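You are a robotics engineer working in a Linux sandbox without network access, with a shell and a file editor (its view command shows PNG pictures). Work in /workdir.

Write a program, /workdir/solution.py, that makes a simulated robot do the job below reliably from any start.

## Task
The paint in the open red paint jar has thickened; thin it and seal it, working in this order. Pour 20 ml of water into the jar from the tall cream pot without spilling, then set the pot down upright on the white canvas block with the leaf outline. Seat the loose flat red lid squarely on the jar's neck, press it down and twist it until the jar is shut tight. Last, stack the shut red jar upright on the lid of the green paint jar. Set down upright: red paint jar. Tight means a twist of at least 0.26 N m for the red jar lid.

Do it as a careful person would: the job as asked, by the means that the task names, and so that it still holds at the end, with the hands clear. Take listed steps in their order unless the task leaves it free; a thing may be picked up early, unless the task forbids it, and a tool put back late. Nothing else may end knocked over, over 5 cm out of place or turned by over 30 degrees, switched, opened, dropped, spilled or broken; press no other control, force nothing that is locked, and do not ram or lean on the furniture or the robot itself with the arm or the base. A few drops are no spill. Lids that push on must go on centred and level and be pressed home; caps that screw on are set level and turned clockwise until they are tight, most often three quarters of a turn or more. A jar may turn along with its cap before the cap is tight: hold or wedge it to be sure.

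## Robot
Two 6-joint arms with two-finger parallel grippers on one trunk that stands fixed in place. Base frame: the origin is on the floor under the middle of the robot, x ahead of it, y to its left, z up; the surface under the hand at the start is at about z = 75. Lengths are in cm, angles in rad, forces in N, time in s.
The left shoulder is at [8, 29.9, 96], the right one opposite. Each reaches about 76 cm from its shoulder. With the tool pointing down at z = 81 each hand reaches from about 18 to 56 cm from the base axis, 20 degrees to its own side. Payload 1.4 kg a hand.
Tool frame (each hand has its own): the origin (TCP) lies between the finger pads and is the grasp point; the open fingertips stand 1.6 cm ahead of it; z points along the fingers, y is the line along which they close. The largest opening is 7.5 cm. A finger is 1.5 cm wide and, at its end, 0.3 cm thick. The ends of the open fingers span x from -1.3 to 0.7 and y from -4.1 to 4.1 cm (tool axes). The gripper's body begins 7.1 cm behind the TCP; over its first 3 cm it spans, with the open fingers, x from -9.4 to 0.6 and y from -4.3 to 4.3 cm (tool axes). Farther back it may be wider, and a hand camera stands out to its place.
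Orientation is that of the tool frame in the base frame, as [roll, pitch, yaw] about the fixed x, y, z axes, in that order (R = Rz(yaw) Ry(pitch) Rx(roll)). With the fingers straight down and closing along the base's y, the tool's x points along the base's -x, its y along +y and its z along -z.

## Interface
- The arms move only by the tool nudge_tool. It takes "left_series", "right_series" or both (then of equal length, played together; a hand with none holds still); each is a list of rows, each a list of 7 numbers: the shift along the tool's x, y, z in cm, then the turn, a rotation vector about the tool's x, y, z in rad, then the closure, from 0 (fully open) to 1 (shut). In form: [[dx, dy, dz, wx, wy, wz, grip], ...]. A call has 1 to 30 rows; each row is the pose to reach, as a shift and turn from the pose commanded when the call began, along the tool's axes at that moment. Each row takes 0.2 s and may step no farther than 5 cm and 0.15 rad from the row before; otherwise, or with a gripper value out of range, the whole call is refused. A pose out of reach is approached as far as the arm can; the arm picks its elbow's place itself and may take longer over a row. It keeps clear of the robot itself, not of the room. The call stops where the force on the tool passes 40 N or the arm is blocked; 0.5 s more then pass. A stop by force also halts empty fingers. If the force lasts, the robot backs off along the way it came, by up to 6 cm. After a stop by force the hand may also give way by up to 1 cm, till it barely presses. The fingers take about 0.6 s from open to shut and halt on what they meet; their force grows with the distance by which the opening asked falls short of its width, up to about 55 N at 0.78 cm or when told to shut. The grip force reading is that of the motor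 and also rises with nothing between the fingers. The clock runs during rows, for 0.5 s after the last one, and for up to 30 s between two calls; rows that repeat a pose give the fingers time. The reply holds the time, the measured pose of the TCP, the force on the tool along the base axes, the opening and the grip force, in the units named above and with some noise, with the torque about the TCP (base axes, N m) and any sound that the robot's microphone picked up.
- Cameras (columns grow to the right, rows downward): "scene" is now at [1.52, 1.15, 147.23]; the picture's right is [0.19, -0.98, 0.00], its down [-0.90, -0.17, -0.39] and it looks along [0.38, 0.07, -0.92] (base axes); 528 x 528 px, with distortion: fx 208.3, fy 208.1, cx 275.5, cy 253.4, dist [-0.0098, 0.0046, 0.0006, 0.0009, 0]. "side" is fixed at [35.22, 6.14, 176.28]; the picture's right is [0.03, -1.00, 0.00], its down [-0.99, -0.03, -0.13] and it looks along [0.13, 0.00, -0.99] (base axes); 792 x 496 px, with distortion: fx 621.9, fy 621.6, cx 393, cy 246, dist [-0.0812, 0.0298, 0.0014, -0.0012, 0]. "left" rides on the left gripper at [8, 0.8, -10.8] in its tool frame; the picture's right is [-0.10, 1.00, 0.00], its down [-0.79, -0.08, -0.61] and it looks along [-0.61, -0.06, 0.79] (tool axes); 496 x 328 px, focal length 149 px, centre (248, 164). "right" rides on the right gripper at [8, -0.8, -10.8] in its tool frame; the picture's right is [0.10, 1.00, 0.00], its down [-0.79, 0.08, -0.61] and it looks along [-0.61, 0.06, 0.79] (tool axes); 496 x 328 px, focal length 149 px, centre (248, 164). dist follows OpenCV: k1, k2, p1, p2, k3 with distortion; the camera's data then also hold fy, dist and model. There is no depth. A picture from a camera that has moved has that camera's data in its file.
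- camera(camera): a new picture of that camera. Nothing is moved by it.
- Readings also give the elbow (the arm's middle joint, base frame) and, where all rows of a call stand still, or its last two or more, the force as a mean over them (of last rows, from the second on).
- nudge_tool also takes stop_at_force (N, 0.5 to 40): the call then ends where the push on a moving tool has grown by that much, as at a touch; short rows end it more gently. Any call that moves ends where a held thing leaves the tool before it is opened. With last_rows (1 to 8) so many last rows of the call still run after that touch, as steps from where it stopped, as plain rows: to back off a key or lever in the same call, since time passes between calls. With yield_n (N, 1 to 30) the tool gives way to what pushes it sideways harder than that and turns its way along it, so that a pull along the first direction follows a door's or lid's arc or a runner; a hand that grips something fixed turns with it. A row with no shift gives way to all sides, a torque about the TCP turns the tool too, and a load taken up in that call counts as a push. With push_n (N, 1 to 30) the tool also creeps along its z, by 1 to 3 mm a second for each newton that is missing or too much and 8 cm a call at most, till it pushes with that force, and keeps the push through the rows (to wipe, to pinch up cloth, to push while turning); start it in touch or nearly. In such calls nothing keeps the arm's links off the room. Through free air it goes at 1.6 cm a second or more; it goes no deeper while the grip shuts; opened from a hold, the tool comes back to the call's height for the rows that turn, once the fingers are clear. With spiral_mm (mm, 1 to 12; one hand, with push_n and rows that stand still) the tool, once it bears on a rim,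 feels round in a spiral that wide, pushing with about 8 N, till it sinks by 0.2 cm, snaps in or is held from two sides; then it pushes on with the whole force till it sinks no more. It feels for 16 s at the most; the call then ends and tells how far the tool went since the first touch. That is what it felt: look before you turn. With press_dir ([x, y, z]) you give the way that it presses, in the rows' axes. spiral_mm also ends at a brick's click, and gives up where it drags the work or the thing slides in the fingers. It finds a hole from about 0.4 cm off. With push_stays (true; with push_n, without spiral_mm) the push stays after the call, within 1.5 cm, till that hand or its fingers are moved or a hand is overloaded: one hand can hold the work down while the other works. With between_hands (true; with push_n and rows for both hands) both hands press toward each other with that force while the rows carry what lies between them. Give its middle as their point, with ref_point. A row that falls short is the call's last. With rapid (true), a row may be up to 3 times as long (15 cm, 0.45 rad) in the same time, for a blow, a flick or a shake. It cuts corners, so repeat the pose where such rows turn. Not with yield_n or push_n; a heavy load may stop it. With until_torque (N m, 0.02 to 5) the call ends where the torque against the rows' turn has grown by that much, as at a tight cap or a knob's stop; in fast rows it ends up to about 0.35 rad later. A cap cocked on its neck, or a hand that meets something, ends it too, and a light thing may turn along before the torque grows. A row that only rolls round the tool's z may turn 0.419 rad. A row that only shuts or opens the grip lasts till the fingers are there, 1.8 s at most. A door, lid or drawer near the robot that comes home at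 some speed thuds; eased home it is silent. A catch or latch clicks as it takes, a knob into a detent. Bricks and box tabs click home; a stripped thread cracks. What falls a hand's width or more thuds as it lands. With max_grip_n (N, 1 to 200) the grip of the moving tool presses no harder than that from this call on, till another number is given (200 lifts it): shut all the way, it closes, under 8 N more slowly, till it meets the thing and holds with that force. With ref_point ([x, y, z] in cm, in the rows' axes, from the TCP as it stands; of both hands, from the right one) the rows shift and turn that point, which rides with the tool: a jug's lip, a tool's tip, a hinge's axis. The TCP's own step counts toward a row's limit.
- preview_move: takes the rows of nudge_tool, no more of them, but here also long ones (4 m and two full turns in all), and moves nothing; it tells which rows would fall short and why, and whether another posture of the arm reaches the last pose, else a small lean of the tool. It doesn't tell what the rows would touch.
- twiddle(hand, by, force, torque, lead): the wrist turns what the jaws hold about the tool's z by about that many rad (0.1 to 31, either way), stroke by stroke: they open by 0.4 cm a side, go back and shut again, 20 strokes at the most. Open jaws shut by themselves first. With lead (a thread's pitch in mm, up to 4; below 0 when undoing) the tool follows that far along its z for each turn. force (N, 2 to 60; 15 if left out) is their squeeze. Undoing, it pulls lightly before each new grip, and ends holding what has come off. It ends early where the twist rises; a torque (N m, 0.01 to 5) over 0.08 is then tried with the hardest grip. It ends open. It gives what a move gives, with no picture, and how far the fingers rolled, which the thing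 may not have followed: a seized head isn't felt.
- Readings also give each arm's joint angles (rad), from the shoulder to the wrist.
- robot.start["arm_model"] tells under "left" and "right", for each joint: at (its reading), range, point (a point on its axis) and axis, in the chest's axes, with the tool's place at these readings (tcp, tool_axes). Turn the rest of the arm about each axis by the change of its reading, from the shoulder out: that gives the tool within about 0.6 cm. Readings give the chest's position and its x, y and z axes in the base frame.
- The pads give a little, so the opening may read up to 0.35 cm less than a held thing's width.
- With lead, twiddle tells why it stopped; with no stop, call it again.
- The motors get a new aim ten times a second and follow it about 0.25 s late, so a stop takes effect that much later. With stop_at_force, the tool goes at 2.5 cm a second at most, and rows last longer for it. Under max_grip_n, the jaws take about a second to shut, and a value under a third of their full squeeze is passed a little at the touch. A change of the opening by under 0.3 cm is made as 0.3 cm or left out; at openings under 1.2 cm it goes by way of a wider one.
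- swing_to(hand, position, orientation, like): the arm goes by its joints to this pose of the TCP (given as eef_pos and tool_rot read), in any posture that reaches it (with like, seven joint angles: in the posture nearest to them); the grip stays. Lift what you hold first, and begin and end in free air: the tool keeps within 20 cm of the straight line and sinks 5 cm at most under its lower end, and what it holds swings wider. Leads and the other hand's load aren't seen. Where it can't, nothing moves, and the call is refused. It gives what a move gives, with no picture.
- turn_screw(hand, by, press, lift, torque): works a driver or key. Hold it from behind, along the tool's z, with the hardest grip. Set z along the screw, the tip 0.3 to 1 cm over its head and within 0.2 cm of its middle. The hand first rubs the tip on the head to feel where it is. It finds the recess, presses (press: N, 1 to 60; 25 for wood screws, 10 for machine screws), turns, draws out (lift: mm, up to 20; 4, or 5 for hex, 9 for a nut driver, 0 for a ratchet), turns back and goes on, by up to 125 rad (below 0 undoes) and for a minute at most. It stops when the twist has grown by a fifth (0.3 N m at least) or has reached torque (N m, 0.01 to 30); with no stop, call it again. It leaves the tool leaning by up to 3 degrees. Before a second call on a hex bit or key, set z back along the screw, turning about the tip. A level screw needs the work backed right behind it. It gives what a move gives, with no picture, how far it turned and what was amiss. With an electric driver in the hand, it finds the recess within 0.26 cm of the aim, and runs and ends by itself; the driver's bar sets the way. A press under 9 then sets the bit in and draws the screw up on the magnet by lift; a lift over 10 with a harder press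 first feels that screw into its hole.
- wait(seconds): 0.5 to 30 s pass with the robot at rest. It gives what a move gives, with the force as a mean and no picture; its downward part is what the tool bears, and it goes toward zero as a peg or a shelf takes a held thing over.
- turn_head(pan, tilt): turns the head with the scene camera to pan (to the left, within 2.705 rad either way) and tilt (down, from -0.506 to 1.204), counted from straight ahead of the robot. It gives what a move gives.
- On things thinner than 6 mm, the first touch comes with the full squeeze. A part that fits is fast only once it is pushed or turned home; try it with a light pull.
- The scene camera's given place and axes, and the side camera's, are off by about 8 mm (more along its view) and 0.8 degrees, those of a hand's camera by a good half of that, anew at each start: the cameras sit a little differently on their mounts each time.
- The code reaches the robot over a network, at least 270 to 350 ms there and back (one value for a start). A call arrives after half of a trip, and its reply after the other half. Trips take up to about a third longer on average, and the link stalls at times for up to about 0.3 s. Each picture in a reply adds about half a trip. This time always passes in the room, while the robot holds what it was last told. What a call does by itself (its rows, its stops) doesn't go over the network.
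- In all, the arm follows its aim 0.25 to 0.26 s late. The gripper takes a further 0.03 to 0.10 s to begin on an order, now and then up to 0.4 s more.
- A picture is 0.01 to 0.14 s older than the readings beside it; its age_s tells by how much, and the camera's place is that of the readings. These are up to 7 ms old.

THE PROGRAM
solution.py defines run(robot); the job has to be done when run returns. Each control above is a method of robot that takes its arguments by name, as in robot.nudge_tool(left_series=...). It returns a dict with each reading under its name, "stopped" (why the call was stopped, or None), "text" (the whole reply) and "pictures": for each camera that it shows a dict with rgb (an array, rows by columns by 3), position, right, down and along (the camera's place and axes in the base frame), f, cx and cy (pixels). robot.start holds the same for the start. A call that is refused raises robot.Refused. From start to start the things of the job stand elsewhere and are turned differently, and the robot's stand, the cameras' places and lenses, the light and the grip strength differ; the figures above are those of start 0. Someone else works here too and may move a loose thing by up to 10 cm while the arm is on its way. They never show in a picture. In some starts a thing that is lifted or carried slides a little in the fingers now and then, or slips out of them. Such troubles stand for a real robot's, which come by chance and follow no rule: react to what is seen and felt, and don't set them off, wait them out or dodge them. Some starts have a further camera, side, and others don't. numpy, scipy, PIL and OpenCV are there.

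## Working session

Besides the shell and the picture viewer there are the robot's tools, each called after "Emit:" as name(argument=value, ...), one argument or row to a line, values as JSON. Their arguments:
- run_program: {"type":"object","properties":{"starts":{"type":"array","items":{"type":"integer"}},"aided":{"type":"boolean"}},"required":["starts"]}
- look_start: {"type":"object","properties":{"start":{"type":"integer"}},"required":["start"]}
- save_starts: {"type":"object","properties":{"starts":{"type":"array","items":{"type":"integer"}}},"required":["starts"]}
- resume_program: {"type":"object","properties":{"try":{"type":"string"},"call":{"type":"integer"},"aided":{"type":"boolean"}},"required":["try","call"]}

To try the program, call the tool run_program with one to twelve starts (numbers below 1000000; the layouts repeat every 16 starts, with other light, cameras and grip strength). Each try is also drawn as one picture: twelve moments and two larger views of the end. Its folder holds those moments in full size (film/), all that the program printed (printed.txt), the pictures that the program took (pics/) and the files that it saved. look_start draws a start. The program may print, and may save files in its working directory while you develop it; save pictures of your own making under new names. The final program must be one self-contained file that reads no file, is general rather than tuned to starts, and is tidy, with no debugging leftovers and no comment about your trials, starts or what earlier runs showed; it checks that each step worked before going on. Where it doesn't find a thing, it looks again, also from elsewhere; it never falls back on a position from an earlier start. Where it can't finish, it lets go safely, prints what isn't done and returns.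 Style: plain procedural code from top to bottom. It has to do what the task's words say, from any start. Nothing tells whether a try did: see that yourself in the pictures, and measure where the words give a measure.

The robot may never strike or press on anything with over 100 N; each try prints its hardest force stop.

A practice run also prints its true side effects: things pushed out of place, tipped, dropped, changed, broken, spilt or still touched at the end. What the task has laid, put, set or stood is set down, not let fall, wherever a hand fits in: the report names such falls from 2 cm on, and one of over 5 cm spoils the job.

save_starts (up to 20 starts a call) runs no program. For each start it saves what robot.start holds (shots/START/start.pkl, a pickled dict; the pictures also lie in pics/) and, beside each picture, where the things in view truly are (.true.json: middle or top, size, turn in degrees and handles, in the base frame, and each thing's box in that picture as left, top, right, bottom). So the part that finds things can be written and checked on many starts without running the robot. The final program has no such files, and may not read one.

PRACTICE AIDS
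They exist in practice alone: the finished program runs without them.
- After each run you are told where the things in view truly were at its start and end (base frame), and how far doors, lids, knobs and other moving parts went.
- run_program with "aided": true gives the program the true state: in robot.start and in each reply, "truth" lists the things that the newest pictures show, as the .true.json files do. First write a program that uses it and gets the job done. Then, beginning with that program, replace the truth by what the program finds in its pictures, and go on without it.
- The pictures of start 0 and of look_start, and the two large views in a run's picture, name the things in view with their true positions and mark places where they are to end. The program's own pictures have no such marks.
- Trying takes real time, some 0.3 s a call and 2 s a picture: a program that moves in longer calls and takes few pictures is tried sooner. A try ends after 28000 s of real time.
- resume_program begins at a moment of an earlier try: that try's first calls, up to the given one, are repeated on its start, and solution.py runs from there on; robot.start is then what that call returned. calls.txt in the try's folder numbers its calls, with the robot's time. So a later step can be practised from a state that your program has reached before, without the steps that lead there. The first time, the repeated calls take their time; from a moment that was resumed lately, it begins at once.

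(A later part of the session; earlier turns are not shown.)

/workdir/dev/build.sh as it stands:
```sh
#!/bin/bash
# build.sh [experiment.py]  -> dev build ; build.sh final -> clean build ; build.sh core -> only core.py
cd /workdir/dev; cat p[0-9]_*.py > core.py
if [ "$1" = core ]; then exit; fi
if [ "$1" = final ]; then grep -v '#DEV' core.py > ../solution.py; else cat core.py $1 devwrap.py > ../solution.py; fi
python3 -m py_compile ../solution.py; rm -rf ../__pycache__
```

```bash
cd /workdir/dev && ./build.sh final && cp ../solution.py bak/final_089.py && wc -l ../solution.py && awk 'length>120' ../solution.py | wc -l; grep -n "print(\|open(\|pickle\|truth\|DEV\|import " ../solution.py; python3 -m pyflakes ../solution.py 2>&1 | head; cat p2_cam.py p3_find.py
```

```text
1660 ../solution.py
0
6:from itertools import chain
7:from types import SimpleNamespace
9:import cv2
10:import numpy as np
11:from scipy import ndimage
12:from scipy.optimize import least_squares
13:from scipy.spatial.distance import cdist
14:from scipy.spatial.transform import Rotation
470:    print(f"calibration: {len(pairs)} pairs of pictures agree within {miss:.2f} px")
1343:    print(f"poured {world.poured:.0f} ml")
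1506:            print(f"the lid is tight: {torque:.2f} N m read")
1564:        print(f"the level shows {world.poured:.0f} ml instead of {WANTED:.0f} ml")
1632:                print(trouble)
1656:            print(trouble)
1660:    print("not done: " + "; ".join(text for _, text, _ in steps) if steps else "done")
python3.13: No module named pyflakes
# ---------------------------------------------------------------- cameras

def camera_axes(picture):
    return Rotation.from_matrix(np.stack([picture["right"], picture["down"], picture["along"]], 1)).as_matrix()


def make_view(camera, picture):
    """A picture with its lens and its camera's pose."""
    view = SimpleNamespace(
        rgb=np.ascontiguousarray(picture["rgb"]), arm=getattr(world, camera, None),
        given=(np.array(picture["position"]), camera_axes(picture)),
        focal=np.array([picture["f"], picture.get("fy", picture["f"])]),
        middle=np.array([picture["cx"], picture["cy"]]) - 0.5,
        dist=np.array(picture.get("dist", np.zeros(5)), float))
    view.joints = view.arm.joints if view.arm else None
    place_view(view)
    return view


def place_view(view):
    if view.arm:
        position, axes = forward(view.arm, view.joints)
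        view.position, view.axes = position + axes @ view.arm.mount[0], axes @ view.arm.mount[1]
    else:
        view.position = view.given[0] + view.given[1] @ world.head_error[:3]
        view.axes = view.given[1] @ turn(world.head_error[3:])


def look(camera):
    return make_view(camera, world.robot.camera(camera=camera)["pictures"][camera])


def project(view, points):
    """Pixels of points in the base frame; those behind the camera land far outside the picture."""
    local = (points - view.position) @ view.axes
    depth = np.maximum(local[..., 2], 1e-3)
    x, y = np.clip(local[..., 0] / depth, -9, 9), np.clip(local[..., 1] / depth, -9, 9)
    k1, k2, p1, p2, k3 = view.dist
    r2 = x * x + y * y
    scale = 1 + r2 * (k1 + r2 * (k2 + r2 * k3))
    bent = np.stack([x * scale + 2 * p1 * x * y + p2 * (r2 + 2 * x * x),
                     y * scale + 2 * p2 * x * y + p1 * (r2 + 2 * y * y)], -1)
    return np.where(local[..., 2:] > 0.5, bent * view.focal + view.middle, -1e4)


def sample(image, pixels):
    """Image values at a 2-D array of pixel places; zero outside the picture."""
    return cv2.remap(image, pixels.astype(np.float32), None, cv2.INTER_LINEAR)


def plane_grid(low, high, step, z):
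    x, y = np.meshgrid(np.arange(low[0], high[0], step), np.arange(low[1], high[1], step), indexing="ij")
    return np.stack([x, y, np.full_like(x, z)], -1)


def tints(rgb):
    """Logarithms of red over green and of blue over green.  Where red is overexposed, it is guessed from blue."""
    logs = np.log(rgb.astype(np.float32) + 8)
    red, blue = logs[..., 0] - logs[..., 1], logs[..., 2] - logs[..., 1]
    return np.where(rgb[..., 0] > 243, np.maximum(red, -0.45 * blue), red), blue


def wood_mask(rgb, bluest=-0.33):
    red, blue = tints(cv2.GaussianBlur(rgb, (0, 0), 1.2))
    return (red > 0.1) & (red < 0.62) & (blue < bluest) & (blue < 0.1 - 1.1 * red)


# ---------------------------------------------------------------- self-calibration

def table_features(view):
    """Marks in the table's grain: places on the table, rays in the camera's axes, descriptors."""
    low, step = np.array([15.0, -55.0]), 0.14
    grid = plane_grid(low, (90, 55), step, TABLE)
    pixels = project(view, grid)
    grey = cv2.remap(cv2.cvtColor(view.rgb, cv2.COLOR_RGB2GRAY), pixels.astype(np.float32), None, cv2.INTER_CUBIC)
    usable = cv2.erode(wood_mask(view.rgb).astype(np.uint8), np.ones((5, 5)), borderValue=0)
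    usable = sample(usable, pixels) * (view.position[2] - TABLE > 0.35 * length(grid - view.position))
    marks, descriptors = cv2.SIFT_create(2000, contrastThreshold=0.012, edgeThreshold=20).detectAndCompute(grey, usable)
    places = low + step * (np.array([mark.pt[::-1] for mark in marks]).reshape(-1, 2) - 0.25)
    rays = (np.c_[places, np.full(len(places), TABLE)] - view.position) @ view.axes
    return places, rays / rays[:, 2:], descriptors


def match_features(first, second, reach):
    """Rays to the marks that two pictures share, or None."""
    if min(len(first[0]), len(second[0])) < 20:
        return None
    a, b = first[2], second[2]
    unlike = (a * a).sum(1)[:, None] + (b * b).sum(1) - 2 * a @ b.T
    unlike[cdist(first[0], second[0]) > reach] = 1e9
    best = np.argpartition(unlike, 1, axis=1)[:, :2]
    scores = np.take_along_axis(unlike, best, 1)
    i = np.flatnonzero((scores[:, 0] < 0.68 * scores[:, 1]) & (scores[:, 1] < 1e9))
    j = best[i, 0]
    if len(i) < 15:
        return None
    mapping, agree = cv2.findHomography(first[0][i], second[0][j], cv2.RANSAC, 0.25)
    if mapping is None or agree.sum() < 15:
        return None
    keep = np.flatnonzero(agree)[:80]
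    return first[1][i[keep]], second[1][j[keep]]


def transfer_error(first, second, rays, seen):
    """Pixel errors of table marks carried over from one camera pose to another."""
    ways = rays @ first.axes.T
    local = (first.position + ways * ((TABLE - first.position[2]) / ways[:, 2:]) - second.position) @ second.axes
    return (local[:, :2] / local[:, 2:] - seen[:, :2]) * second.focal


def apply_errors(errors, views):
    """Set both arms' joint offsets, sag and camera mounts, and each picture's play."""
    for arm, part in zip(world.arms, errors[:26].reshape(2, 13)):
        arm.offsets, arm.sag = part[:6], part[6]
        arm.mount = (arm.read_mount[0] + part[7:10], turn(part[10:]) @ arm.read_mount[1])
    for view, play in zip(views, errors[26:].reshape(-1, 6)):
        place_view(view)
        view.position, view.axes = view.position + play[:3], turn(play[3:]) @ view.axes


def fit_errors(views, pairs, errors):
    """Gauss-Newton fit of the errors that make the shared marks agree.  Returns them and the median miss."""
    spread = np.r_[([0.007, 0.008, 0.01, 0.05, 0.05, 0.06, 0.15, 0.5, 0.2, 0.7] + [0.006] * 3) * 2,
                   ([0.07] * 3 + [0.003] * 3) * len(views)]
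    for tolerance in (20, 8, 3, 1.2, 0.7, 0.7):
        poses = []
        for nudge in np.r_[np.eye(26, len(errors)) * 1e-5, np.zeros((1, len(errors)))]:
            apply_errors(errors + nudge, views)
            poses.append([(view.position, view.axes) for view in views])
        slopes = np.zeros((len(views), 6, len(errors)))
        for n, view in enumerate(views):
            slopes[n, :, :26] = np.array([np.r_[pose[n][0] - view.position, turn_vector(pose[n][1] @ view.axes.T)]
                                          for pose in poses[:26]]).T / 1e-5
            slopes[n, :, 26 + 6 * n:32 + 6 * n] = np.eye(6)
        normal, pull, misses = np.diag(spread ** -2), errors / spread ** 2, []
        for (i, j), (rays, seen) in pairs.items():
            miss = transfer_error(views[i], views[j], rays, seen)
            changes = [transfer_error(shifted(views[i], step[:6]), shifted(views[j], step[6:]), rays, seen) - miss
                       for step in np.eye(12) * 1e-5]
            slope = np.stack(changes, -1).reshape(-1, 12) / 1e-5
            weighted = slope.T / np.repeat(1 + (length(miss) / tolerance) ** 2, 2)
            both = np.r_[slopes[i], slopes[j]]
            normal += both.T @ (weighted @ slope) @ both
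            pull += both.T @ (weighted @ miss.ravel())
            misses.append(length(miss))
        errors = errors - np.linalg.solve(normal, pull)
    apply_errors(errors, views)
    return errors, np.median(np.concatenate(misses))


def shifted(view, step):
    return SimpleNamespace(position=view.position + step[:3], axes=turn(step[3:]) @ view.axes, focal=view.focal)


def calibrate(views):
    """Find where the hands and their cameras truly are from the table's grain.  Returns whether that worked."""
    errors = np.zeros(26 + 6 * len(views))
    apply_errors(errors, views)
    for reach in (9.0, 2.0):
        features = [table_features(view) for view in views]
        pairs = {(i, j): match_features(features[i], features[j], reach) for i in range(len(views)) for j in range(i)}
        pairs = {key: pair for key, pair in pairs.items() if pair}
        if not pairs:
            return False
        errors, miss = fit_errors(views, pairs, errors)
    linked = [view for n, view in enumerate(views) if sum(n in key for key in pairs) > 1]
    print(f"calibration: {len(pairs)} pairs of pictures agree within {miss:.2f} px")
    good = miss < 1 and all(sum(view.arm is arm for view in linked) >= 5 for arm in world.arms)
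    apply_errors(errors * good, views)
    return good


# ---------------------------------------------------------------- finding things

def make_thing(name, radius, height, mix, rims, half=(0.0, 0.0), **holding):
    """`mix` weighs the colours that set the thing off; a rim is (radius, far height, near height, sign)."""
    return SimpleNamespace(name=name, radius=radius, height=height, mix=mix, rims=rims, half=half,
                           yaw=0.0, foot=None, doubts=[], **holding)


RING = [(2.55, 4.7, 4.7, 1), (2.25, 4.7, 4.7, -1)]
LID = make_thing("red lid", 2.55, 1.4, (1, -2, 1), [(2.55, 1.4, 0.0, 1)],
                 grip=1.95, opening=6.5, weight=0.2, pitches=(np.pi / 2, 1.3, 1.1), slant=np.pi / 2)
JAR = make_thing("red jar", 3.0, 6.0, (1, -2, 1), RING,
                 grip=3.2, opening=7.5, weight=1.8, pitches=(np.pi / 2, 1.3, 1.0, 0.8, 0.64), slant=np.pi / 2)
POT = make_thing("pot", 3.55, 10.0, (0, 0, 1), [(3.6, 10, 10, 1), (3.2, 10, 10, -1)],
                 grip=5.5, opening=7.5, weight=3.0, pitches=(0.55, 0.7, 0.85, 1.1, 1.35, np.pi / 2), slant=0.55)
GREEN = make_thing("green jar", 3.0, 6.3, (-1, 1.5, -0.5), [(2.55, 6.3, 4.9, 1)])
CANVAS = make_thing("leaf canvas", 0.0, 1.6, (0, 0, 1), [(0.0, 1.6, 0.0, 1)], half=(9.0, 6.5))
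THINGS = [LID, JAR, POT, GREEN, CANVAS]
AROUND = level_way(np.arange(48) * np.pi / 24)


def slopes_of(view, mix, blur=0.9):
    image = view.rgb.astype(np.float32) @ np.float32(mix)
    return np.stack([ndimage.gaussian_filter(image, blur, order=order) for order in ((0, 1), (1, 0))], -1)


def sample_finely(image, pixels):
    places = np.moveaxis(pixels, -1, 0)[::-1]
    return np.stack([ndimage.map_coordinates(plane, places, order=1) for plane in np.moveaxis(image, -1, 0)], -1)


def outline(radius, half, yaw):
    """Points along a circle, or else a rectangle, about the origin, and the outward direction at each."""
    if radius:
        return radius * AROUND, AROUND
    corners = np.array([(1, -1, 0), (1, 1, 0), (-1, 1, 0), (-1, -1, 0)]) * (*half, 0) @ about(2, yaw).T
    sides = [np.linspace(a, b, 14)[1:-1] for a, b in zip(corners, np.roll(corners, -1, 0))]
    return np.concatenate(sides), level_way(yaw + np.repeat(np.arange(4), 12) * np.pi / 2)


def rim_scores(view, slopes, thing, feet, yaw=0.0):
    """How well (up to 1) the picture's edges follow the rims of a thing standing at each of `feet`."""
    middle, scores = feet.mean(0), []
    for radius, far, near, sign in thing.rims:
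        rim, ways = outline(radius, thing.half, yaw)
        rim = rim + np.where(((view.position - middle - rim) * ways).sum(1) > 0, near, far)[:, None] * UP
        along = project(view, middle + rim + 0.01 * np.cross(UP, ways)) - project(view, middle + rim)
        outward = along[:, ::-1] * (-1, 1) / (length(along)[:, None] + 1e-9)
        rise = (sample_finely(slopes, project(view, feet[:, None] + rim)) * outward).sum(-1)
        scores.append(np.tanh(-sign * rise / 15).mean(1))
    return np.mean(scores, 0)


def locate(view, thing, guess, reach, yaw=0.0, screens=()):
    """The best place for a thing's foot near `guess`, and its score; `screens` are solids that hide a part of it."""
    slopes = slopes_of(view, thing.mix) * ~covered_by(view, screens, 0.15)[..., None]
    for span, step in ((reach, 0.12), (0.2, 0.02)):
        feet = plane_grid(guess - span, guess + span + step / 2, step, guess[2]).reshape(-1, 3)
        scores = rim_scores(view, slopes, thing, feet, yaw)
        guess = feet[scores.argmax()]
    return guess, scores.max()


def bare_side_fits(view, foot):
    """How well a picture fits the jar's side that has no label facing each way round."""
    wall = foot + JAR.radius * AROUND + np.array([2.1, 2.5, 2.9])[:, None, None] * UP
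    coloured = np.clip((sample(np.subtract(*tints(view.rgb)), project(view, wall)).mean(0) - 0.52) / 0.2, -1, 1)
    rays = view.position - wall[0]
    facing = np.maximum((rays * AROUND).sum(1) / length(rays[:, :2]) - 0.3, 0)
    return np.where(AROUND @ AROUND.T > 0.09, 1, -1) @ (facing * coloured)


def may_show_leaf(view, canvas):
    """False if a canvas isn't mostly blank, or plainly shows a round drawing where a leaf would be long and narrow."""
    local = plane_grid(1.4 - np.array(canvas.half), np.array(canvas.half) - 1.4, 0.1, canvas.height)
    rgb = sample(view.rgb, project(view, canvas.foot + local @ about(2, canvas.yaw).T))
    grey = rgb[..., 1].astype(np.float32)
    paper = ndimage.grey_closing(grey, 7)
    blank = ndimage.minimum_filter(paper, 9) > 0.7 * np.percentile(paper, 80)
    marks = local[blank & (grey < 0.96 * paper)]
    roundness = np.divide(*np.linalg.eigvalsh(np.cov(marks[:, :2].T))) if len(marks) > 100 else 0
    print(f"canvas wood {wood_mask(rgb).mean():.2f} blank {blank.mean():.2f} marks {len(marks)} round {roundness:.2f}")  #DEV
    return wood_mask(rgb).mean() < 0.25 and (roundness < 0.62 or blank.mean() < 0.9)
```

```bash
cd /workdir/dev && cat p6_survey.py p8_gauge.py; ls p*.py; cat p[0-9]_*.py | wc -l
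```

```text
# ---------------------------------------------------------------- surveying the table

def colours_of(rgb):
    """Where a picture is red, green, pale, white and wooden, and how reddish, blue and light it is."""
    red, blue = tints(cv2.GaussianBlur(rgb, (0, 0), 0.7))
    wood = wood_mask(rgb)
    light = np.log(rgb[..., 1] + 8.0)
    redder, bluer, lighter = [image - (np.median(image[wood]) if wood.any() else 0) for image in (red, blue, light)]
    pale, faded = (abs(red) < 0.22) & (blue > -0.33), np.where(rgb[..., 0] > 243, 0.5, 1.0)
    return SimpleNamespace(
        red=(red > 0.4 * faded) & (red + blue > 0.25 * faded), green=red < -0.2,
        pale=pale, white=pale & ((lighter > 0.21) | (rgb[..., 1] > 245)),
        wood=wood, bluer=bluer, lighter=lighter,
        reddish=np.clip((redder + bluer - 0.1) / 0.3, 0, 1) * np.clip((red - 0.2) / 0.2, 0, 1))


def plain_wood(rgb):
    """Where a picture shows the bare table, with or without the broad, pale sheen of a lamp on it."""
    seen, wood = colours_of(rgb), wood_mask(rgb, bluest=-0.2)
    sheen, share = [cv2.GaussianBlur(np.float32(image), (0, 0), 20) for image in (seen.bluer * wood, wood)]
    bluer = seen.bluer - np.maximum(sheen / (share + 0.05), 0)
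    return wood & (bluer > -0.22) & (bluer < 0.17) & (seen.lighter < 0.3)


def chart_points(z=TABLE):
    return plane_grid(CHART_CORNER, CHART_END, CELL, z)


def charted(view, image, height=0.0):
    """A picture drawn onto the level plane at that height over the table."""
    return sample(image.astype(np.float32), project(view, chart_points(TABLE + height)))


def mean_between(chart, inner, outer, half=(0.0, 0.0), yaw=0.0):
    """A chart's mean at these distances round each cell, or round a rectangle centred there."""
    size = CELL * np.ceil((outer + np.hypot(*half)) / CELL)
    local = plane_grid((-size, -size), (size + CELL / 2, size + CELL / 2), CELL, 0) @ about(2, yaw)
    distance = length(np.maximum(abs(local[..., :2]) - half, 0))
    kernel = (distance >= inner) & (distance <= outer)
    return cv2.filter2D(chart, -1, kernel / kernel.sum())


def hull_of(pixels, shape):
    hull = cv2.convexHull(np.round(pixels).astype(np.int32))
    return cv2.fillConvexPoly(np.zeros(shape[:2], np.uint8), hull, 1) > 0


def covered_by(view, bodies, margin):
    """The pixels that solids cover in a picture."""
    mask = np.zeros(view.rgb.shape[:2], bool)
    for body in bodies:
        rim = outline(0 if any(body.half) else 1, np.add(body.half, body.radius), body.yaw)
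        rim = body.foot + rim[0] * (1 if any(body.half) else body.radius) + margin * rim[1]
        pixels = project(view, np.r_[rim, rim + body.height * UP])
        if pixels.min() > -1e4:
            mask |= hull_of(pixels, mask.shape)
    return mask


def robot_solids():
    """The trunk and the arms."""
    bodies = trunk()
    for arm in world.arms:
        upper = np.c_[np.linspace(arm.base, skeleton(arm, arm.joints)[0], 6), np.full(6, 6.0)]
        bodies += [solid(ball[:3] - ball[3] * UP, 2 * ball[3], ball[3])
                   for ball in np.r_[upper, arm_balls(arm, arm.joints, arm.opening, arm.load)]]
    return bodies


def place_scores(view, seen, thing):
    """How much (up to about 1) the colours round each cell fit a thing standing there, and the turn that fits best."""
    if thing is CANVAS:
        known = charted(view, ~covered_by(view, robot_solids(), 0.0), thing.height)
        white = known * charted(view, seen.white * 1.0 - seen.wood, thing.height)
        scores = np.array([sum(sign * mean_between(white, *band, thing.half, yaw)
                               / (mean_between(known, *band, thing.half, yaw) + 0.15)
                               for sign, band in ((0.7, (0, 0)), (-0.5, (0.5, 2)))) for yaw in HEADINGS[:18]])
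        return scores.max(0), HEADINGS[scores.argmax(0)]
    if thing is POT:
        scores = (mean_between(charted(view, seen.pale, thing.height), 0, 3.4)
                  - mean_between(charted(view, seen.white, thing.height), 0, 2.7))
    elif thing is JAR and not world.capped:
        red = charted(view, seen.reddish * ~covered_by(view, [body for body in solids() if body is LID], 1.0), 3.9)
        scores = 1.3 * mean_between(red, 0, 2.7) - 4 * mean_between(red, 4.8, 6)
    else:
        colour = charted(view, seen.green if thing is GREEN else seen.red, thing.height)
        light = charted(view, seen.lighter, thing.height)
        uneven = np.sqrt(abs(mean_between(light ** 2, 0, 1.6) - mean_between(light, 0, 1.6) ** 2))
        scores = mean_between(colour, 0, 2.1) - mean_between(colour, 3.3, 4.3) - 2 * uneven
    return scores, np.full(scores.shape, thing.yaw)


def search(view, thing):
    """Look for a thing all over the table within the hands' reach.  Returns whether it was found."""
    points, found = chart_points(), []
    reach = np.min([length(points[..., :2] - arm.base[:2]) for arm in world.arms], 0)
    scores, yaws = place_scores(view, colours_of(view.rgb), thing)
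    scores = scores * (world.table > 0) * (reach < 72)
    for place, trust in thing.doubts:
        scores[length(points - place) < (8 if thing is CANVAS else 3)] *= trust
    while scores.max() > 0.52 and len(found) < 12:
        n = np.unravel_index(scores.argmax(), scores.shape)
        foot, rim = locate(view, thing, points[n], 1.5, yaws[n])
        if thing is CANVAS:
            found.append((scores[n] - reach[n] / 100, points[n], yaws[n]))
        elif thing is JAR and not world.capped:
            found.append((scores[n], points[n], yaws[n]))
        elif rim > 0.3:
            found.append((scores[n] + rim, foot, yaws[n]))
        scores[length(points - points[n]) < (12 if thing is CANVAS else 2)] = 0
    if found:
        _, thing.foot, thing.yaw = max(found, key=lambda entry: entry[0])
    return bool(found)


def chart_table(view):
    """Chart how far each cell lies within the table's top, which is the hull of the wood in a picture."""
    wood = ndimage.binary_opening(charted(view, wood_mask(view.rgb)) > 0.5, iterations=3)
    world.table = CELL * ndimage.distance_transform_edt(hull_of(np.argwhere(wood)[:, ::-1], wood.shape))


def chart_clutter(view):
    """Chart how far each cell is from other things on the table, and from anything but bare table in plain view."""
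    robot, things = covered_by(view, robot_solids(), 2.0), covered_by(view, solids()[len(trunk()):], 2.0)
    table = hull_of(project(view, chart_points()[world.table > 0]), robot.shape)
    strange = table & ~plain_wood(view.rgb) & ~robot & ~things
    clutter = np.any([ndimage.binary_opening(charted(view, strange, z) > 0.5, iterations=4) for z in (0, 3, 6)], 0)
    world.clutter = CELL * ndimage.distance_transform_edt(~clutter) if clutter.any() else np.full(clutter.shape, 99.0)
    world.bare = CELL * ndimage.distance_transform_edt((world.table > 0) & ~clutter & (charted(view, ~robot) > 0.99))


def align_head(view, close_views):
    """Correct the head camera's pose so that it shows the round things where the hands' cameras saw them."""
    tops, pixels = [], []
    chart_table(view)
    for thing in (LID, POT, GREEN):
        if search(view, thing):
            off_middle = [length(project(close, thing.foot) - close.middle * (1, 0.6)) for close in close_views]
            fits = [locate(close_views[n], thing, thing.foot, reach=4.0) for n in np.argsort(off_middle)[:5]]
            foot, score = max(fits, key=lambda fit: fit[1])
            if score > 0.5:
                tops.append(foot + thing.height * UP)
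                pixels.append(project(view, thing.foot + thing.height * UP))
    world.head_error = least_squares(head_misses, np.zeros(6), loss="soft_l1", args=(view, tops, pixels)).x


def head_misses(error, view, points, pixels):
    """How far, each against its usual size, the points miss their pixels and the head camera is off its given pose."""
    world.head_error = error
    place_view(view)
    misses = [project(view, point) - pixel for point, pixel in zip(points, pixels)]
    return np.r_[np.ravel(misses) / 0.7, error / (0.6, 0.6, 1.0, 0.012, 0.012, 0.012)]


def viewpoints(arm):
    """Poses from which a hand's camera sees the table from many sides."""
    reach, bearing, heading, pitch, z = np.array([
        (34, 0.35, 0.0, 1.45, 93), (40, 0.6, 0.95, 1.3, 91), (38, 0.75, -0.95, 1.4, 92), (53, 0.7, 0.0, 0.95, 91),
        (41, 0.6, -0.8, 0.9, 91), (42, 0.5, 0.7, 0.9, 91), (42, 0.85, 0.0, 1.5, 90)]).T
    places = at_height(arm.base, 0) + reach[:, None] * level_way(arm.sign * bearing) + z[:, None] * UP
    return poses_at(places, arm.sign * (bearing + heading), pitch)


def sweep_to(arm, pose):
    """Go to a pose by the joints' shortest way, high over the table."""
    follow(arm, aims_for(arm, timed(arm, np.linspace(arm.joints, joints_for(arm, pose)[0], 12), 16)))


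def overview(pan=0.0):
    note(world.robot.turn_head(pan=pan, tilt=1.0))
    return look("scene")


def hand_views():
    """Pictures of the table from each hand's viewpoints in turn."""
    for arm in world.arms:
        for pose in viewpoints(arm):
            sweep_to(arm, pose)
            pause()
            yield look(arm.name)
        sweep_to(arm, parking_pose(arm))


def survey(things):
    """Find things on the table, from elsewhere if need be, and chart the rest."""
    for arm in world.arms:
        park(arm)
    first = overview()
    chart_table(first)
    for thing in things:
        thing.foot = None
    for view in chain([first], map(overview, (-0.5, 0.5)), hand_views()):
        missing = [thing.name for thing in things if thing.foot is None and not search(view, thing)]
        if not missing:
            break
    for arm in world.arms:
        park(arm)
    chart_clutter(first)
    if missing:
        raise Trouble("not found: " + ", ".join(missing))
    if POT in things and gap_to(CANVAS, POT.foot + UP) < 0:
        POT.foot = POT.foot + CANVAS.height * UP


# ---------------------------------------------------------------- watching the jar fill

HEIGHTS = np.arange(1.1, 3.4, 0.02)
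WANTED, ENOUGH = 20.0, 18.5                 # the last step of the tilt brings up to a few ml
FLOW = 500.0                                # the most that leaves the pot for each rad of further tilt
BORE = 24.0                                 # the jar's inner cross-section, in square cm


def jar_shift(view):
    """How far, across the view and up, a level picture shows the jar's red ring and paint from where they should be."""
    across = level_way(heading_of(view.position - JAR.foot) + np.pi / 2)
    aside, up = choices(np.arange(-4, 4, 0.06), np.arange(-0.7, 0.7, 0.02))
    feet = JAR.foot + aside[:, None] * across + up[:, None] * UP
    ends = np.array([-2.85, 2.85, -2.25, 2.25])[:, None] * across
    points = np.r_[ends * 1.08 + 1.2 * UP, np.r_[ends, 2.45 * AROUND[::2]] + 4.7 * UP]
    over, red, under = [sample(tints(view.rgb)[0], project(view, feet[:, None] + points + rise * UP))
                        for rise in (0.45, 0, -0.45)]
    ridges = red - np.maximum(over, under)
    outer_and_inner = np.c_[red[:, :4], np.maximum(ridges[:, 4:8], 0)]
    scores = ridges[:, 8:].mean(1) + outer_and_inner @ np.tile((-0.2, -0.2, 0.2, 0.2), 2)
    n = scores.argmax()
    print(f"ring {aside[n]:.2f} {up[n]:.2f} {ridges[n, 8:].mean():.2f} {scores[n]:.2f}")  #DEV
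    if abs(aside[n]) > 1.1 or ridges[n, 8:].mean() < 0.08:
        raise Trouble("the red jar isn't where it was")
    return feet[n] - JAR.foot


def watch(arm, shift):
    """A picture by the watching hand, placed so that it shows the jar where the pouring hand found it."""
    view = look(arm.name)
    view.position = view.position - shift
    return view


def liquid_level(view):
    """The height at which the liquid meets the dark back of the label, seen through the jar's bare side."""
    ways = level_way(heading_of(JAR.foot - view.position) + np.linspace(-0.75, 0.75, 31))
    wall = JAR.foot + 2.7 * ways + HEIGHTS[:, None, None] * UP
    glow = sample_finely(view.rgb.astype(np.float32), project(view, wall)) @ (2, -1, 0)
    darkest = np.argsort(glow[HEIGHTS > 3].mean(0))[:18]
    steps = -ndimage.gaussian_filter1d(np.median(glow[:, darkest], 1), 3, axis=0, order=1)
    near = steps * (abs(HEIGHTS - HEIGHTS[steps.argmax()]) < 0.2)
    print(f"({steps.max():.1f}/{(steps - near).max():.1f})", end=" ")  #DEV
    return np.average(HEIGHTS, weights=np.maximum(near - 0.4 * near.max(), 0))


def gauge(view):
    """Reckon what has been poured from how far the level has risen."""
    level = liquid_level(view)
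    if not world.levels or level < np.mean(world.levels) + 0.05:
        world.levels.append(level)
    world.poured = BORE * (level - np.mean(world.levels))
    print(f"level {level:.2f} poured {world.poured:.1f}")  #DEV


def rest_on_rim(arm, plan):
    """Lower the tilted pot till its wall lies lightly on the jar's rim.  Returns the gap that is then reckoned.

    Weak flow runs back along the pot's wall; the rim leads it into the jar.
    """
    path, gap = (JAR.foot, plan.heading, plan.swing), 1.0
    settle(arm, pouring_poses(arm.load, *path, 1.1, gap), tries=2)
    for tilt in np.linspace(1.11, 1.17, 8):
        glide(arm, pouring_poses(arm.load, *path, tilt, max(gap - 0.35, -0.6)), speed=6, slack=True)
        tilt = pose_of(arm)[4] - arm.load.pitch
        off = pose_of(arm) - pouring_poses(arm.load, *path, tilt)
        gap = off[:3] @ (np.sin(tilt) * UP - np.cos(tilt) * level_way(plan.heading))
        print(f"gap {gap:.2f}", end=" ")  #DEV
    return gap


def pour(plan):
    """Tip the held pot step by step till the level in the jar has risen by 20 ml."""
    arm, watcher = plan.pourer, mate_of(plan.pourer)
    path = (JAR.foot, plan.heading, plan.swing)
    travel(arm, pouring_poses(arm.load, *path, 0, gap=1.2), CARRYING_SPEED)
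    set_jaws(watcher, 0)
    travel(watcher, plan.watching)
    pause(1.0)
    shift = jar_shift(look(watcher.name))
    check_hold(arm)
    try:
        glide(arm, *pouring_poses(arm.load, *path, TILTS[1:5], gap=1.2), speed=10)
        pause()
        gauge(watch(watcher, shift))
        poses = pouring_poses(arm.load, *path, np.arange(1.18, 1.85, 0.005), rest_on_rim(arm, plan) - 0.05)
        joints, room = joints_for(arm, poses)
        free = (room > 0) & (clearance(arm_balls(arm, joints, arm.opening), solids(JAR), mate_balls(arm)) > -0.5)
        aims, n = aims_for(arm, joints[np.logical_and.accumulate(free)], slack=True), 0
        while world.poured < ENOUGH:
            held_back = n > 0 and pose_of(arm)[4] < poses[n, 4] - 0.03
            n += int(np.clip((WANTED - world.poured) / (0.005 * FLOW), 1, 4))
            if held_back or n >= len(aims):
                arm.aim, world.body_margin = arm.joints + arm.droop, world.body_margin + 0.7
                raise Trouble("the pot can't be tipped any farther")
            follow(arm, aims[n:n + 1])
            pause(2.5)
            print(f"tilt {1.18 + 0.005 * n:.3f} is {pose_of(arm)[4] - arm.load.pitch:.3f}", end=" ")  #DEV
            gauge(watch(watcher, shift))
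            if world.poured > WANTED - 5:
                pause(4.0)                  # let the trickle end and the liquid come to rest
                gauge(watch(watcher, shift))
    finally:
        if arm.load:
            tilts = TILTS[TILTS < pose_of(arm)[4] - arm.load.pitch - 0.05][::-1]
            glide(arm, *pouring_poses(arm.load, *path, np.r_[tilts, 0], gap=1.2), speed=12)
    print(f"poured {world.poured:.0f} ml")
    park(watcher)
p1_arm.py
p2_cam.py
p3_find.py
p4_plan.py
p5_hand.py
p6_survey.py
p7_pour.py
p8_gauge.py
p8_seal.py
p9_run.py
1679
```

Emit:
run_program(
  starts=[2000,2001,2002,2003,2004,2005,2006,2007,2008,2009,2010,2011],
)

```text
start 2000: the program ran to its end; ended at 682 s after 351 calls; force stops 0; side effects: none; picture: runs/089_start2000/film.png
truly, at the start (base frame, cm): brush pot middle [50.1, 9.2, 80.0], turned -2.0 degrees; red paint jar middle [53.0, 31.9, 78.0], turned -171.0 degrees; leaf canvas block middle [42.8, -15.1, 75.8], turned 84.0 degrees; green paint jar middle [63.0, 11.8, 78.0], turned -45.0 degrees; red jar lid middle [42.0, 19.8, 75.7], turned -180.0 degrees; juice cup middle [73.6, -16.0, 79.9], turned 180.0 degrees; green jar lid middle [63.0, 11.8, 80.6], turned -45.0 degrees; water bottle middle [83.2, -25.6, 89.4], turned 158.0 degrees
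truly, at the end (base frame, cm): brush pot middle [42.7, -15.3, 81.6], turned -41.0 degrees; red paint jar middle [63.3, 11.7, 84.3], turned 138.0 degrees; leaf canvas block middle [42.8, -15.1, 75.8], turned 84.0 degrees; green paint jar middle [63.0, 11.8, 78.0], turned -45.0 degrees
calibration: 91 pairs of pictures agree within 0.51 px
poured 19 ml
the lid is tight: 0.85 N m read
done

start 2001: the program ran to its end; ended at 932 s after 529 calls; force stops 0; side effects: none; picture: runs/089_start2001/film.png
truly, at the start (base frame, cm): brush pot middle [30.3, -20.0, 80.0], turned -130.0 degrees; red paint jar middle [41.3, -1.4, 78.0], turned 88.0 degrees; leaf canvas block middle [18.9, -45.2, 75.8], turned -121.0 degrees; green paint jar middle [37.4, -27.5, 78.0], turned -90.0 degrees; green jar lid middle [37.4, -27.5, 80.6], turned -90.0 degrees; yellow jar lid middle [43.6, -35.4, 80.6], turned -81.0 degrees; yellow paint jar middle [43.6, -35.4, 78.0], turned -81.0 degrees; juice cup middle [37.2, -59.9, 79.9], turned 135.0 degrees; green bottle cap middle [37.2, -73.4, 103.3], turned 113.0 degrees; water bottle middle [37.2, -73.4, 89.4], turned 113.0 degrees; red jar lid middle [28.2, -7.0, 75.7], turned 135.0 degrees
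truly, at the end (base frame, cm): brush pot middle [18.2, -48.6, 81.6], turned 126.0 degrees; red paint jar middle [37.3, -27.6, 84.3], turned -179.0 degrees; leaf canvas block middle [18.9, -45.2, 75.8], turned -122.0 degrees; green paint jar middle [37.4, -27.5, 78.0], turned -90.0 degrees; red jar lid middle [37.3, -27.6, 87.0], turned 64.0 degrees; juice cup middle [37.2, -59.9, 79.9], turned 135.0 degrees; green jar lid middle [37.4, -27.5, 80.6], turned -90.0 degrees; yellow jar lid middle [43.6, -35.4, 80.6], turned -81.0 degrees; yellow paint jar middle [43.6, -35.4, 78.0], turned -81.0 degrees; green bottle cap middle [37.2, -73.4, 103.3], turned 113.0 degrees; water bottle middle [37.2, -73.4, 89.4], turned 113.0 degrees
truly, parts that move: bottle side tripod leg turns from 0 (shut) to 72 (open) degrees: -0 at the start, -0 to -0 on the way, -0 at the end; camera swivel turns from -90 (shut) to 90 (open) degrees: -0 at the start, -0 to -0 on the way, -0 at the end; camera head turns from -30 (shut) to 30 (open) degrees: -0 at the start, -0 to -0 on the way, -0 at the end; front tripod leg turns from 0 (shut) to 72 (open) degrees: -0 at the start, -0 to -0 on the way, -0 at the end
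calibration: 91 pairs of pictures agree within 0.55 px
poured 19 ml
the lid is tight: 0.79 N m read
done

start 2002: the program ran to its end; ended at 812 s after 419 calls; force stops 0; side effects: none; picture: runs/089_start2002/film.png
truly, at the start (base frame, cm): brush pot middle [43.5, -4.1, 80.0], turned 79.0 degrees; red paint jar middle [46.0, 14.7, 78.0], turned -15.0 degrees; leaf canvas block middle [39.4, -16.4, 75.8], turned -179.0 degrees; green paint jar middle [61.8, -3.0, 78.0], turned -45.0 degrees; red jar lid middle [40.8, 5.0, 75.7], turned 180.0 degrees; green jar lid middle [61.8, -3.0, 80.6], turned -45.0 degrees; framed basket painting middle [60.6, -74.3, 101.9], turned 144.0 degrees
truly, at the end (base frame, cm): brush pot middle [39.4, -16.5, 81.6], turned 118.0 degrees; red paint jar middle [61.6, -3.4, 84.3], turned -179.0 degrees; leaf canvas block middle [39.4, -16.4, 75.8], turned -179.0 degrees; green paint jar middle [61.8, -3.0, 78.0], turned -45.0 degrees; sponge middle [53.0, 52.0, 76.6]
calibration: 91 pairs of pictures agree within 0.49 px
poured 22 ml
the lid is tight: 0.77 N m read
done

start 2003: the program ran to its end; ended at 897 s after 461 calls; force stops 0; side effects: none; picture: runs/089_start2003/film.png
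truly, at the start (base frame, cm): brush pot middle [40.4, 2.7, 80.0], turned -126.0 degrees; red paint jar middle [38.9, 24.0, 78.0], turned 12.0 degrees; leaf canvas block middle [40.0, -16.9, 75.8], turned -168.0 degrees; green paint jar middle [59.6, 7.0, 78.0], turned -45.0 degrees; red jar lid middle [38.6, 15.0, 75.7], turned 180.0 degrees; green jar lid middle [59.6, 7.0, 80.6], turned -45.0 degrees; juice cup middle [63.6, -16.0, 79.9], turned 180.0 degrees
truly, at the end (base frame, cm): brush pot middle [40.9, -16.6, 81.6], turned -127.0 degrees; red paint jar middle [60.0, 7.0, 84.3], turned -130.0 degrees; leaf canvas block middle [40.0, -16.9, 75.8], turned -168.0 degrees; green paint jar middle [59.6, 7.0, 78.0], turned -45.0 degrees; sponge middle [53.0, 62.0, 76.6]; framed basket painting middle [60.6, -64.3, 101.9], turned 144.0 degrees
truly, parts that move: bottle side tripod leg turns from 0 (shut) to 72 (open) degrees: -0 at the start, -0 to -0 on the way, -0 at the end; camera swivel turns from -90 (shut) to 90 (open) degrees: -0 at the start, -0 to -0 on the way, -0 at the end; camera head turns from -30 (shut) to 30 (open) degrees: -0 at the start, -0 to -0 on the way, -0 at the end
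calibration: 91 pairs of pictures agree within 0.47 px
the pot has slid by 2.8 cm between the fingers
poured 19 ml
the lid is tight: 0.70 N m read
the red jar slipped from the left hand
done

start 2004: the program ran to its end; ended at 854 s after 431 calls; force stops 0; side effects: none; picture: runs/089_start2004/film.png
truly, at the start (base frame, cm): brush pot middle [50.0, -11.3, 80.0], turned 180.0 degrees; red paint jar middle [50.8, -2.9, 78.0], turned -106.0 degrees; leaf canvas block middle [52.6, -31.5, 75.8], turned 122.0 degrees; green paint jar middle [63.0, -5.3, 78.0], turned -45.0 degrees; red jar lid middle [42.0, 2.7, 75.7], turned 180.0 degrees; green jar lid middle [63.0, -5.3, 80.6], turned -45.0 degrees
truly, at the end (base frame, cm): brush pot middle [53.3, -31.4, 81.6], turned 158.0 degrees; red paint jar middle [62.6, -5.7, 84.3], turned 166.0 degrees; leaf canvas block middle [52.6, -31.5, 75.8], turned 122.0 degrees; green paint jar middle [63.0, -5.3, 78.0], turned -45.0 degrees
truly, parts that move: camera head turns from -30 (shut) to 30 (open) degrees: -0 at the start, -0 to -0 on the way, -0 at the end; camera swivel turns from -90 (shut) to 90 (open) degrees: -0 at the start, -0 to -0 on the way, -0 at the end; bottle side tripod leg turns from 0 (shut) to 72 (open) degrees: -0 at the start, -0 to -0 on the way, -0 at the end; back tripod leg turns from 0 (shut) to 72 (open) degrees: -0 at the start, -0 to -0 on the way, -0 at the end
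calibration: 91 pairs of pictures agree within 0.49 px
poured 19 ml
the lid is tight: 0.72 N m read
done

start 2005: the program ran to its end; ended at 680 s after 343 calls; force stops 0; side effects: none; picture: runs/089_start2005/film.png
truly, at the start (base frame, cm): brush pot middle [43.2, -9.7, 80.0], turned 160.0 degrees; red paint jar middle [46.5, 13.8, 78.0], turned -79.0 degrees; leaf canvas block middle [49.4, -25.4, 75.8], turned -2.0 degrees; green paint jar middle [67.8, -3.0, 78.0], turned -45.0 degrees; red jar lid middle [46.8, 5.0, 75.7], turned 180.0 degrees; green jar lid middle [67.8, -3.0, 80.6], turned -45.0 degrees
truly, at the end (base frame, cm): brush pot middle [49.3, -25.4, 81.6], turned 140.0 degrees; red paint jar middle [67.9, -3.3, 84.3], turned -155.0 degrees; leaf canvas block middle [49.4, -25.4, 75.8], turned -2.0 degrees; green paint jar middle [67.8, -3.0, 78.0], turned -45.0 degrees; sponge middle [58.0, 52.0, 76.6]
truly, parts that move: bottle side tripod leg turns from 0 (shut) to 72 (open) degrees: -0 at the start, -0 to -0 on the way, -0 at the end; camera swivel turns from -90 (shut) to 90 (open) degrees: -0 at the start, -0 to -0 on the way, -0 at the end; camera head turns from -30 (shut) to 30 (open) degrees: -0 at the start, -0 to -0 on the way, -0 at the end
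calibration: 91 pairs of pictures agree within 0.52 px
poured 19 ml
the lid is tight: 0.83 N m read
done

start 2006: the program ran to its end; ended at 676 s after 333 calls; force stops 0; side effects: none; picture: runs/089_start2006/film.png
truly, at the start (base frame, cm): brush pot middle [41.8, 7.5, 80.0], turned -167.0 degrees; red paint jar middle [49.6, 34.4, 78.0], turned 130.0 degrees; leaf canvas block middle [46.1, -13.1, 75.8], turned 37.0 degrees; green paint jar middle [58.0, 12.2, 78.0], turned -45.0 degrees; red jar lid middle [37.0, 20.2, 75.7], turned -180.0 degrees; juice cup middle [68.6, -21.0, 79.9], turned 180.0 degrees; water bottle middle [78.2, -30.6, 89.4], turned 158.0 degrees; green jar lid middle [58.0, 12.2, 80.6], turned -45.0 degrees; green bottle cap middle [78.2, -30.6, 103.3], turned 158.0 degrees; bottle side tripod leg middle [77.2, -48.8, 76.3], turned to -0.0 degrees (shut 0.0, open 72.0)
truly, at the end (base frame, cm): brush pot middle [46.6, -13.3, 81.6], turned 179.0 degrees; red paint jar middle [58.0, 12.0, 84.3], turned -84.0 degrees; leaf canvas block middle [46.1, -13.1, 75.8], turned 37.0 degrees; green paint jar middle [58.0, 12.2, 78.0], turned -45.0 degrees; sponge middle [58.0, 57.0, 76.6]
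truly, parts that move: bottle side tripod leg turns from 0 (shut) to 72 (open) degrees: -0 at the start, -0 to -0 on the way, -0 at the end; ink pad lid turns from 0 (shut) to 175 (open) degrees: 175 at the start, 175 to 175 on the way, 175 at the end
calibration: 90 pairs of pictures agree within 0.50 px
poured 21 ml
the lid is tight: 0.80 N m read
done

start 2007: the program ran to its end; ended at 612 s after 316 calls; force stops 0; side effects: none; picture: runs/089_start2007/film.png
truly, at the start (base frame, cm): brush pot middle [47.6, -19.7, 80.0], turned 22.0 degrees; red paint jar middle [43.5, 7.5, 78.0], turned 51.0 degrees; leaf canvas block middle [37.4, -36.8, 75.8], turned -58.0 degrees; green paint jar middle [58.0, -10.7, 78.0], turned -45.0 degrees; red jar lid middle [37.0, -2.7, 75.7], turned 180.0 degrees
truly, at the end (base frame, cm): brush pot middle [37.5, -37.0, 81.6], turned -60.0 degrees; red paint jar middle [58.3, -10.6, 84.3], turned 114.0 degrees; leaf canvas block middle [37.4, -36.8, 75.8], turned -58.0 degrees; green paint jar middle [58.0, -10.7, 78.0], turned -45.0 degrees; sponge middle [58.0, 57.0, 76.6]
truly, parts that move: bottle side tripod leg turns from 0 (shut) to 72 (open) degrees: -0 at the start, -0 to -0 on the way, -0 at the end; camera swivel turns from -90 (shut) to 90 (open) degrees: -0 at the start, -0 to -0 on the way, -0 at the end; camera head turns from -30 (shut) to 30 (open) degrees: -0 at the start, -0 to -0 on the way, -0 at the end
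calibration: 91 pairs of pictures agree within 0.56 px
poured 23 ml
the level shows 23 ml instead of 20 ml
the lid is tight: 0.82 N m read
done

start 2008: the program ran to its end; ended at 1004 s after 526 calls; force stops 0; side effects: none; picture: runs/089_start2008/film.png
truly, at the start (base frame, cm): brush pot middle [31.6, -4.1, 80.0], turned -95.0 degrees; red paint jar middle [41.2, 10.4, 78.0], turned 176.0 degrees; leaf canvas block middle [41.0, -23.9, 75.8], turned -162.0 degrees; green paint jar middle [54.2, 7.0, 78.0], turned -45.0 degrees; red jar lid middle [33.2, 15.0, 75.7], turned 180.0 degrees; green jar lid middle [54.2, 7.0, 80.6], turned -45.0 degrees; yellow jar lid middle [64.2, 5.8, 80.6], turned -36.0 degrees; yellow paint jar middle [64.2, 5.8, 78.0], turned -36.0 degrees
truly, at the end (base frame, cm): brush pot middle [41.1, -24.0, 81.6], turned -82.0 degrees; red paint jar middle [54.5, 7.2, 84.3], turned 44.0 degrees; leaf canvas block middle [41.0, -23.9, 75.8], turned -162.0 degrees; green paint jar middle [54.2, 7.0, 78.0], turned -45.0 degrees
calibration: 90 pairs of pictures agree within 0.57 px
the pot slipped from the left hand
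the pot has slid by 0.6 cm between the fingers
poured 20 ml
the lid is tight: 0.88 N m read
the red jar slipped from the right hand
done

start 2009: the program ran to its end; ended at 890 s after 435 calls; force stops 0; side effects: none; picture: runs/089_start2009/film.png
truly, at the start (base frame, cm): brush pot middle [33.3, -2.4, 80.0], turned 160.0 degrees; red paint jar middle [51.6, 23.0, 78.0], turned -49.0 degrees; leaf canvas block middle [37.5, -29.0, 75.8], turned -156.0 degrees; green paint jar middle [54.3, 2.0, 78.0], turned -45.0 degrees; red jar lid middle [33.3, 10.0, 75.7], turned 180.0 degrees; green jar lid middle [54.3, 2.0, 80.6], turned -45.0 degrees; yellow jar lid middle [64.3, 0.8, 80.6], turned -36.0 degrees; yellow paint jar middle [64.3, 0.8, 78.0], turned -36.0 degrees
truly, at the end (base frame, cm): brush pot middle [37.7, -29.0, 81.6], turned 119.0 degrees; red paint jar middle [54.4, 2.1, 84.3], turned -73.0 degrees; leaf canvas block middle [37.5, -29.0, 75.8], turned -156.0 degrees; green paint jar middle [54.3, 2.0, 78.0], turned -45.0 degrees
truly, parts that move: bottle side tripod leg turns from 0 (shut) to 72 (open) degrees: -0 at the start, -0 to -0 on the way, -0 at the end
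calibration: 91 pairs of pictures agree within 0.56 px
the pot has slid by 0.6 cm between the fingers
poured 21 ml
the lid is tight: 0.73 N m read
the red jar slipped from the right hand
done

start 2010: the program ran to its end; ended at 700 s after 342 calls; force stops 0; side effects: none; picture: runs/089_start2010/film.png
truly, at the start (base frame, cm): brush pot middle [40.4, -3.0, 80.0], turned 59.0 degrees; red paint jar middle [43.6, 17.9, 78.0], turned 1.0 degrees; leaf canvas block middle [37.9, -21.8, 75.8], turned -123.0 degrees; green paint jar middle [61.1, 2.0, 78.0], turned -45.0 degrees; red jar lid middle [40.1, 10.0, 75.7], turned 180.0 degrees; framed basket painting middle [60.6, -69.3, 101.9], turned 144.0 degrees; green jar lid middle [61.1, 2.0, 80.6], turned -45.0 degrees
truly, at the end (base frame, cm): brush pot middle [37.8, -21.9, 81.6], turned -1.0 degrees; red paint jar middle [61.5, 2.0, 84.3], turned -94.0 degrees; leaf canvas block middle [37.9, -21.8, 75.8], turned -123.0 degrees; green paint jar middle [61.1, 2.0, 78.0], turned -45.0 degrees; sponge middle [53.0, 57.0, 76.6]
truly, parts that move: bottle side tripod leg turns from 0 (shut) to 72 (open) degrees: -0 at the start, -0 to -0 on the way, -0 at the end
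calibration: 91 pairs of pictures agree within 0.59 px
poured 20 ml
the lid is tight: 0.77 N m read
done

start 2011: the program ran to its end; ended at 891 s after 488 calls; force stops 0; side effects: none; picture: runs/089_start2011/film.png
truly, at the start (base frame, cm): brush pot middle [41.6, 1.4, 80.0], turned -5.0 degrees; red paint jar middle [45.4, 32.7, 78.0], turned -100.0 degrees; leaf canvas block middle [40.0, -12.0, 75.8], turned -172.0 degrees; green paint jar middle [58.0, 19.4, 78.0], turned -45.0 degrees; red jar lid middle [37.0, 27.4, 75.7], turned -180.0 degrees; juice cup middle [68.6, -21.0, 79.9], turned 180.0 degrees; green jar lid middle [58.0, 19.4, 80.6], turned -45.0 degrees; water bottle middle [78.2, -30.6, 89.4], turned 158.0 degrees; green bottle cap middle [78.2, -30.6, 103.3], turned 158.0 degrees; bottle side tripod leg middle [77.2, -48.8, 76.3], turned to -0.0 degrees (shut 0.0, open 72.0)
truly, at the end (base frame, cm): brush pot middle [40.5, -11.9, 81.6], turned -76.0 degrees; red paint jar middle [58.3, 19.1, 84.3], turned -64.0 degrees; leaf canvas block middle [40.0, -12.0, 75.8], turned -172.0 degrees; green paint jar middle [58.0, 19.4, 78.0], turned -45.0 degrees
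truly, parts that move: bottle side tripod leg turns from 0 (shut) to 72 (open) degrees: -0 at the start, -0 to -0 on the way, -0 at the end
calibration: 91 pairs of pictures agree within 0.55 px
poured 19 ml
the lid is tight: 0.72 N m read
done
```

```bash
cd /workdir/dev && cat chk.py && python3 chk.py 089
```

```text
# before/after close-ups of the jar, and the last hand picture, of final-build runs
import sys,glob,json,cv2,numpy as np,re
cols=[]
for d in sorted(sum([glob.glob(f'../runs/{a}*') for a in sys.argv[1:]],[])):
    G={}
    for f in sorted(glob.glob(d+'/pics/*_[lr]*.json')):
        G.setdefault((f.split('_')[-1],)+tuple(np.round(np.array(json.load(open(f))['position'])/2)),[]).append(f[:-4]+'png')
    g=max(G.values(),key=len); a,b=[cv2.imread(f) for f in (g[1],g[-1])]
    x=a.astype(float)+8; red=((np.log(x[...,2]/x[...,1])>.45)&(x[...,0]>.7*x[...,1])).astype(np.uint8); red[200:]=0
    n,l,st,c=cv2.connectedComponentsWithStats(cv2.morphologyEx(red,cv2.MORPH_OPEN,np.ones((3,3)))); up=(b[...,2].astype(float)-a[...,2]>15)&(a.max(2)<110); sc=[(st[i,4]>150)*(up&(cv2.dilate((l==i).astype(np.uint8),np.ones((13,3)))>0)&(l!=i)).sum()/st[i,2] for i in range(1,n)]; c=c[1+np.argmax(sc)]+(0,8)
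    ims=[cv2.resize(cv2.getRectSubPix(i,(130,90),tuple(c)),(260,180),interpolation=cv2.INTER_CUBIC)[::-1,::-1].copy() for i in (a,b)]
    ml=re.findall(r'poured (\d+)',open(d+'/printed.txt').read())
    cv2.putText(ims[0],d.split('start')[1],(2,18),0,.6,(255,0,0),2); cv2.putText(ims[1],','.join(ml)+' ml',(2,18),0,.6,(255,0,0),2)
    cols.append(np.vstack(ims))
while len(cols)%6: cols.append(cols[0]*0)
cv2.imwrite('m.png',np.vstack([np.hstack(cols[i:i+6]) for i in range(0,len(cols),6)]))
```

```bash
cd /workdir/dev && python3 - <<'E'
import cv2,numpy as np
T=[]
for s in range(2000,2012):
    im=cv2.imread(f'/workdir/runs/089_start{s}/film.png'); h=im.shape[0]
    a=im[600:,120:520].copy(); cv2.putText(a,str(s),(5,22),0,.8,(0,0,255),2); T.append(a)
cv2.imwrite('ends.png',np.vstack([np.hstack(T[i:i+4]) for i in (0,4,8)]))
E
ls ../runs/089_start2007/film | head -20
```

```text
00_0s.png
01_27s.png
02_62s.png
03_88s.png
04_109s.png
05_145s.png
06_194s.png
07_248s.png
08_310s.png
09_386s.png
10_503s.png
11_612s.png
```

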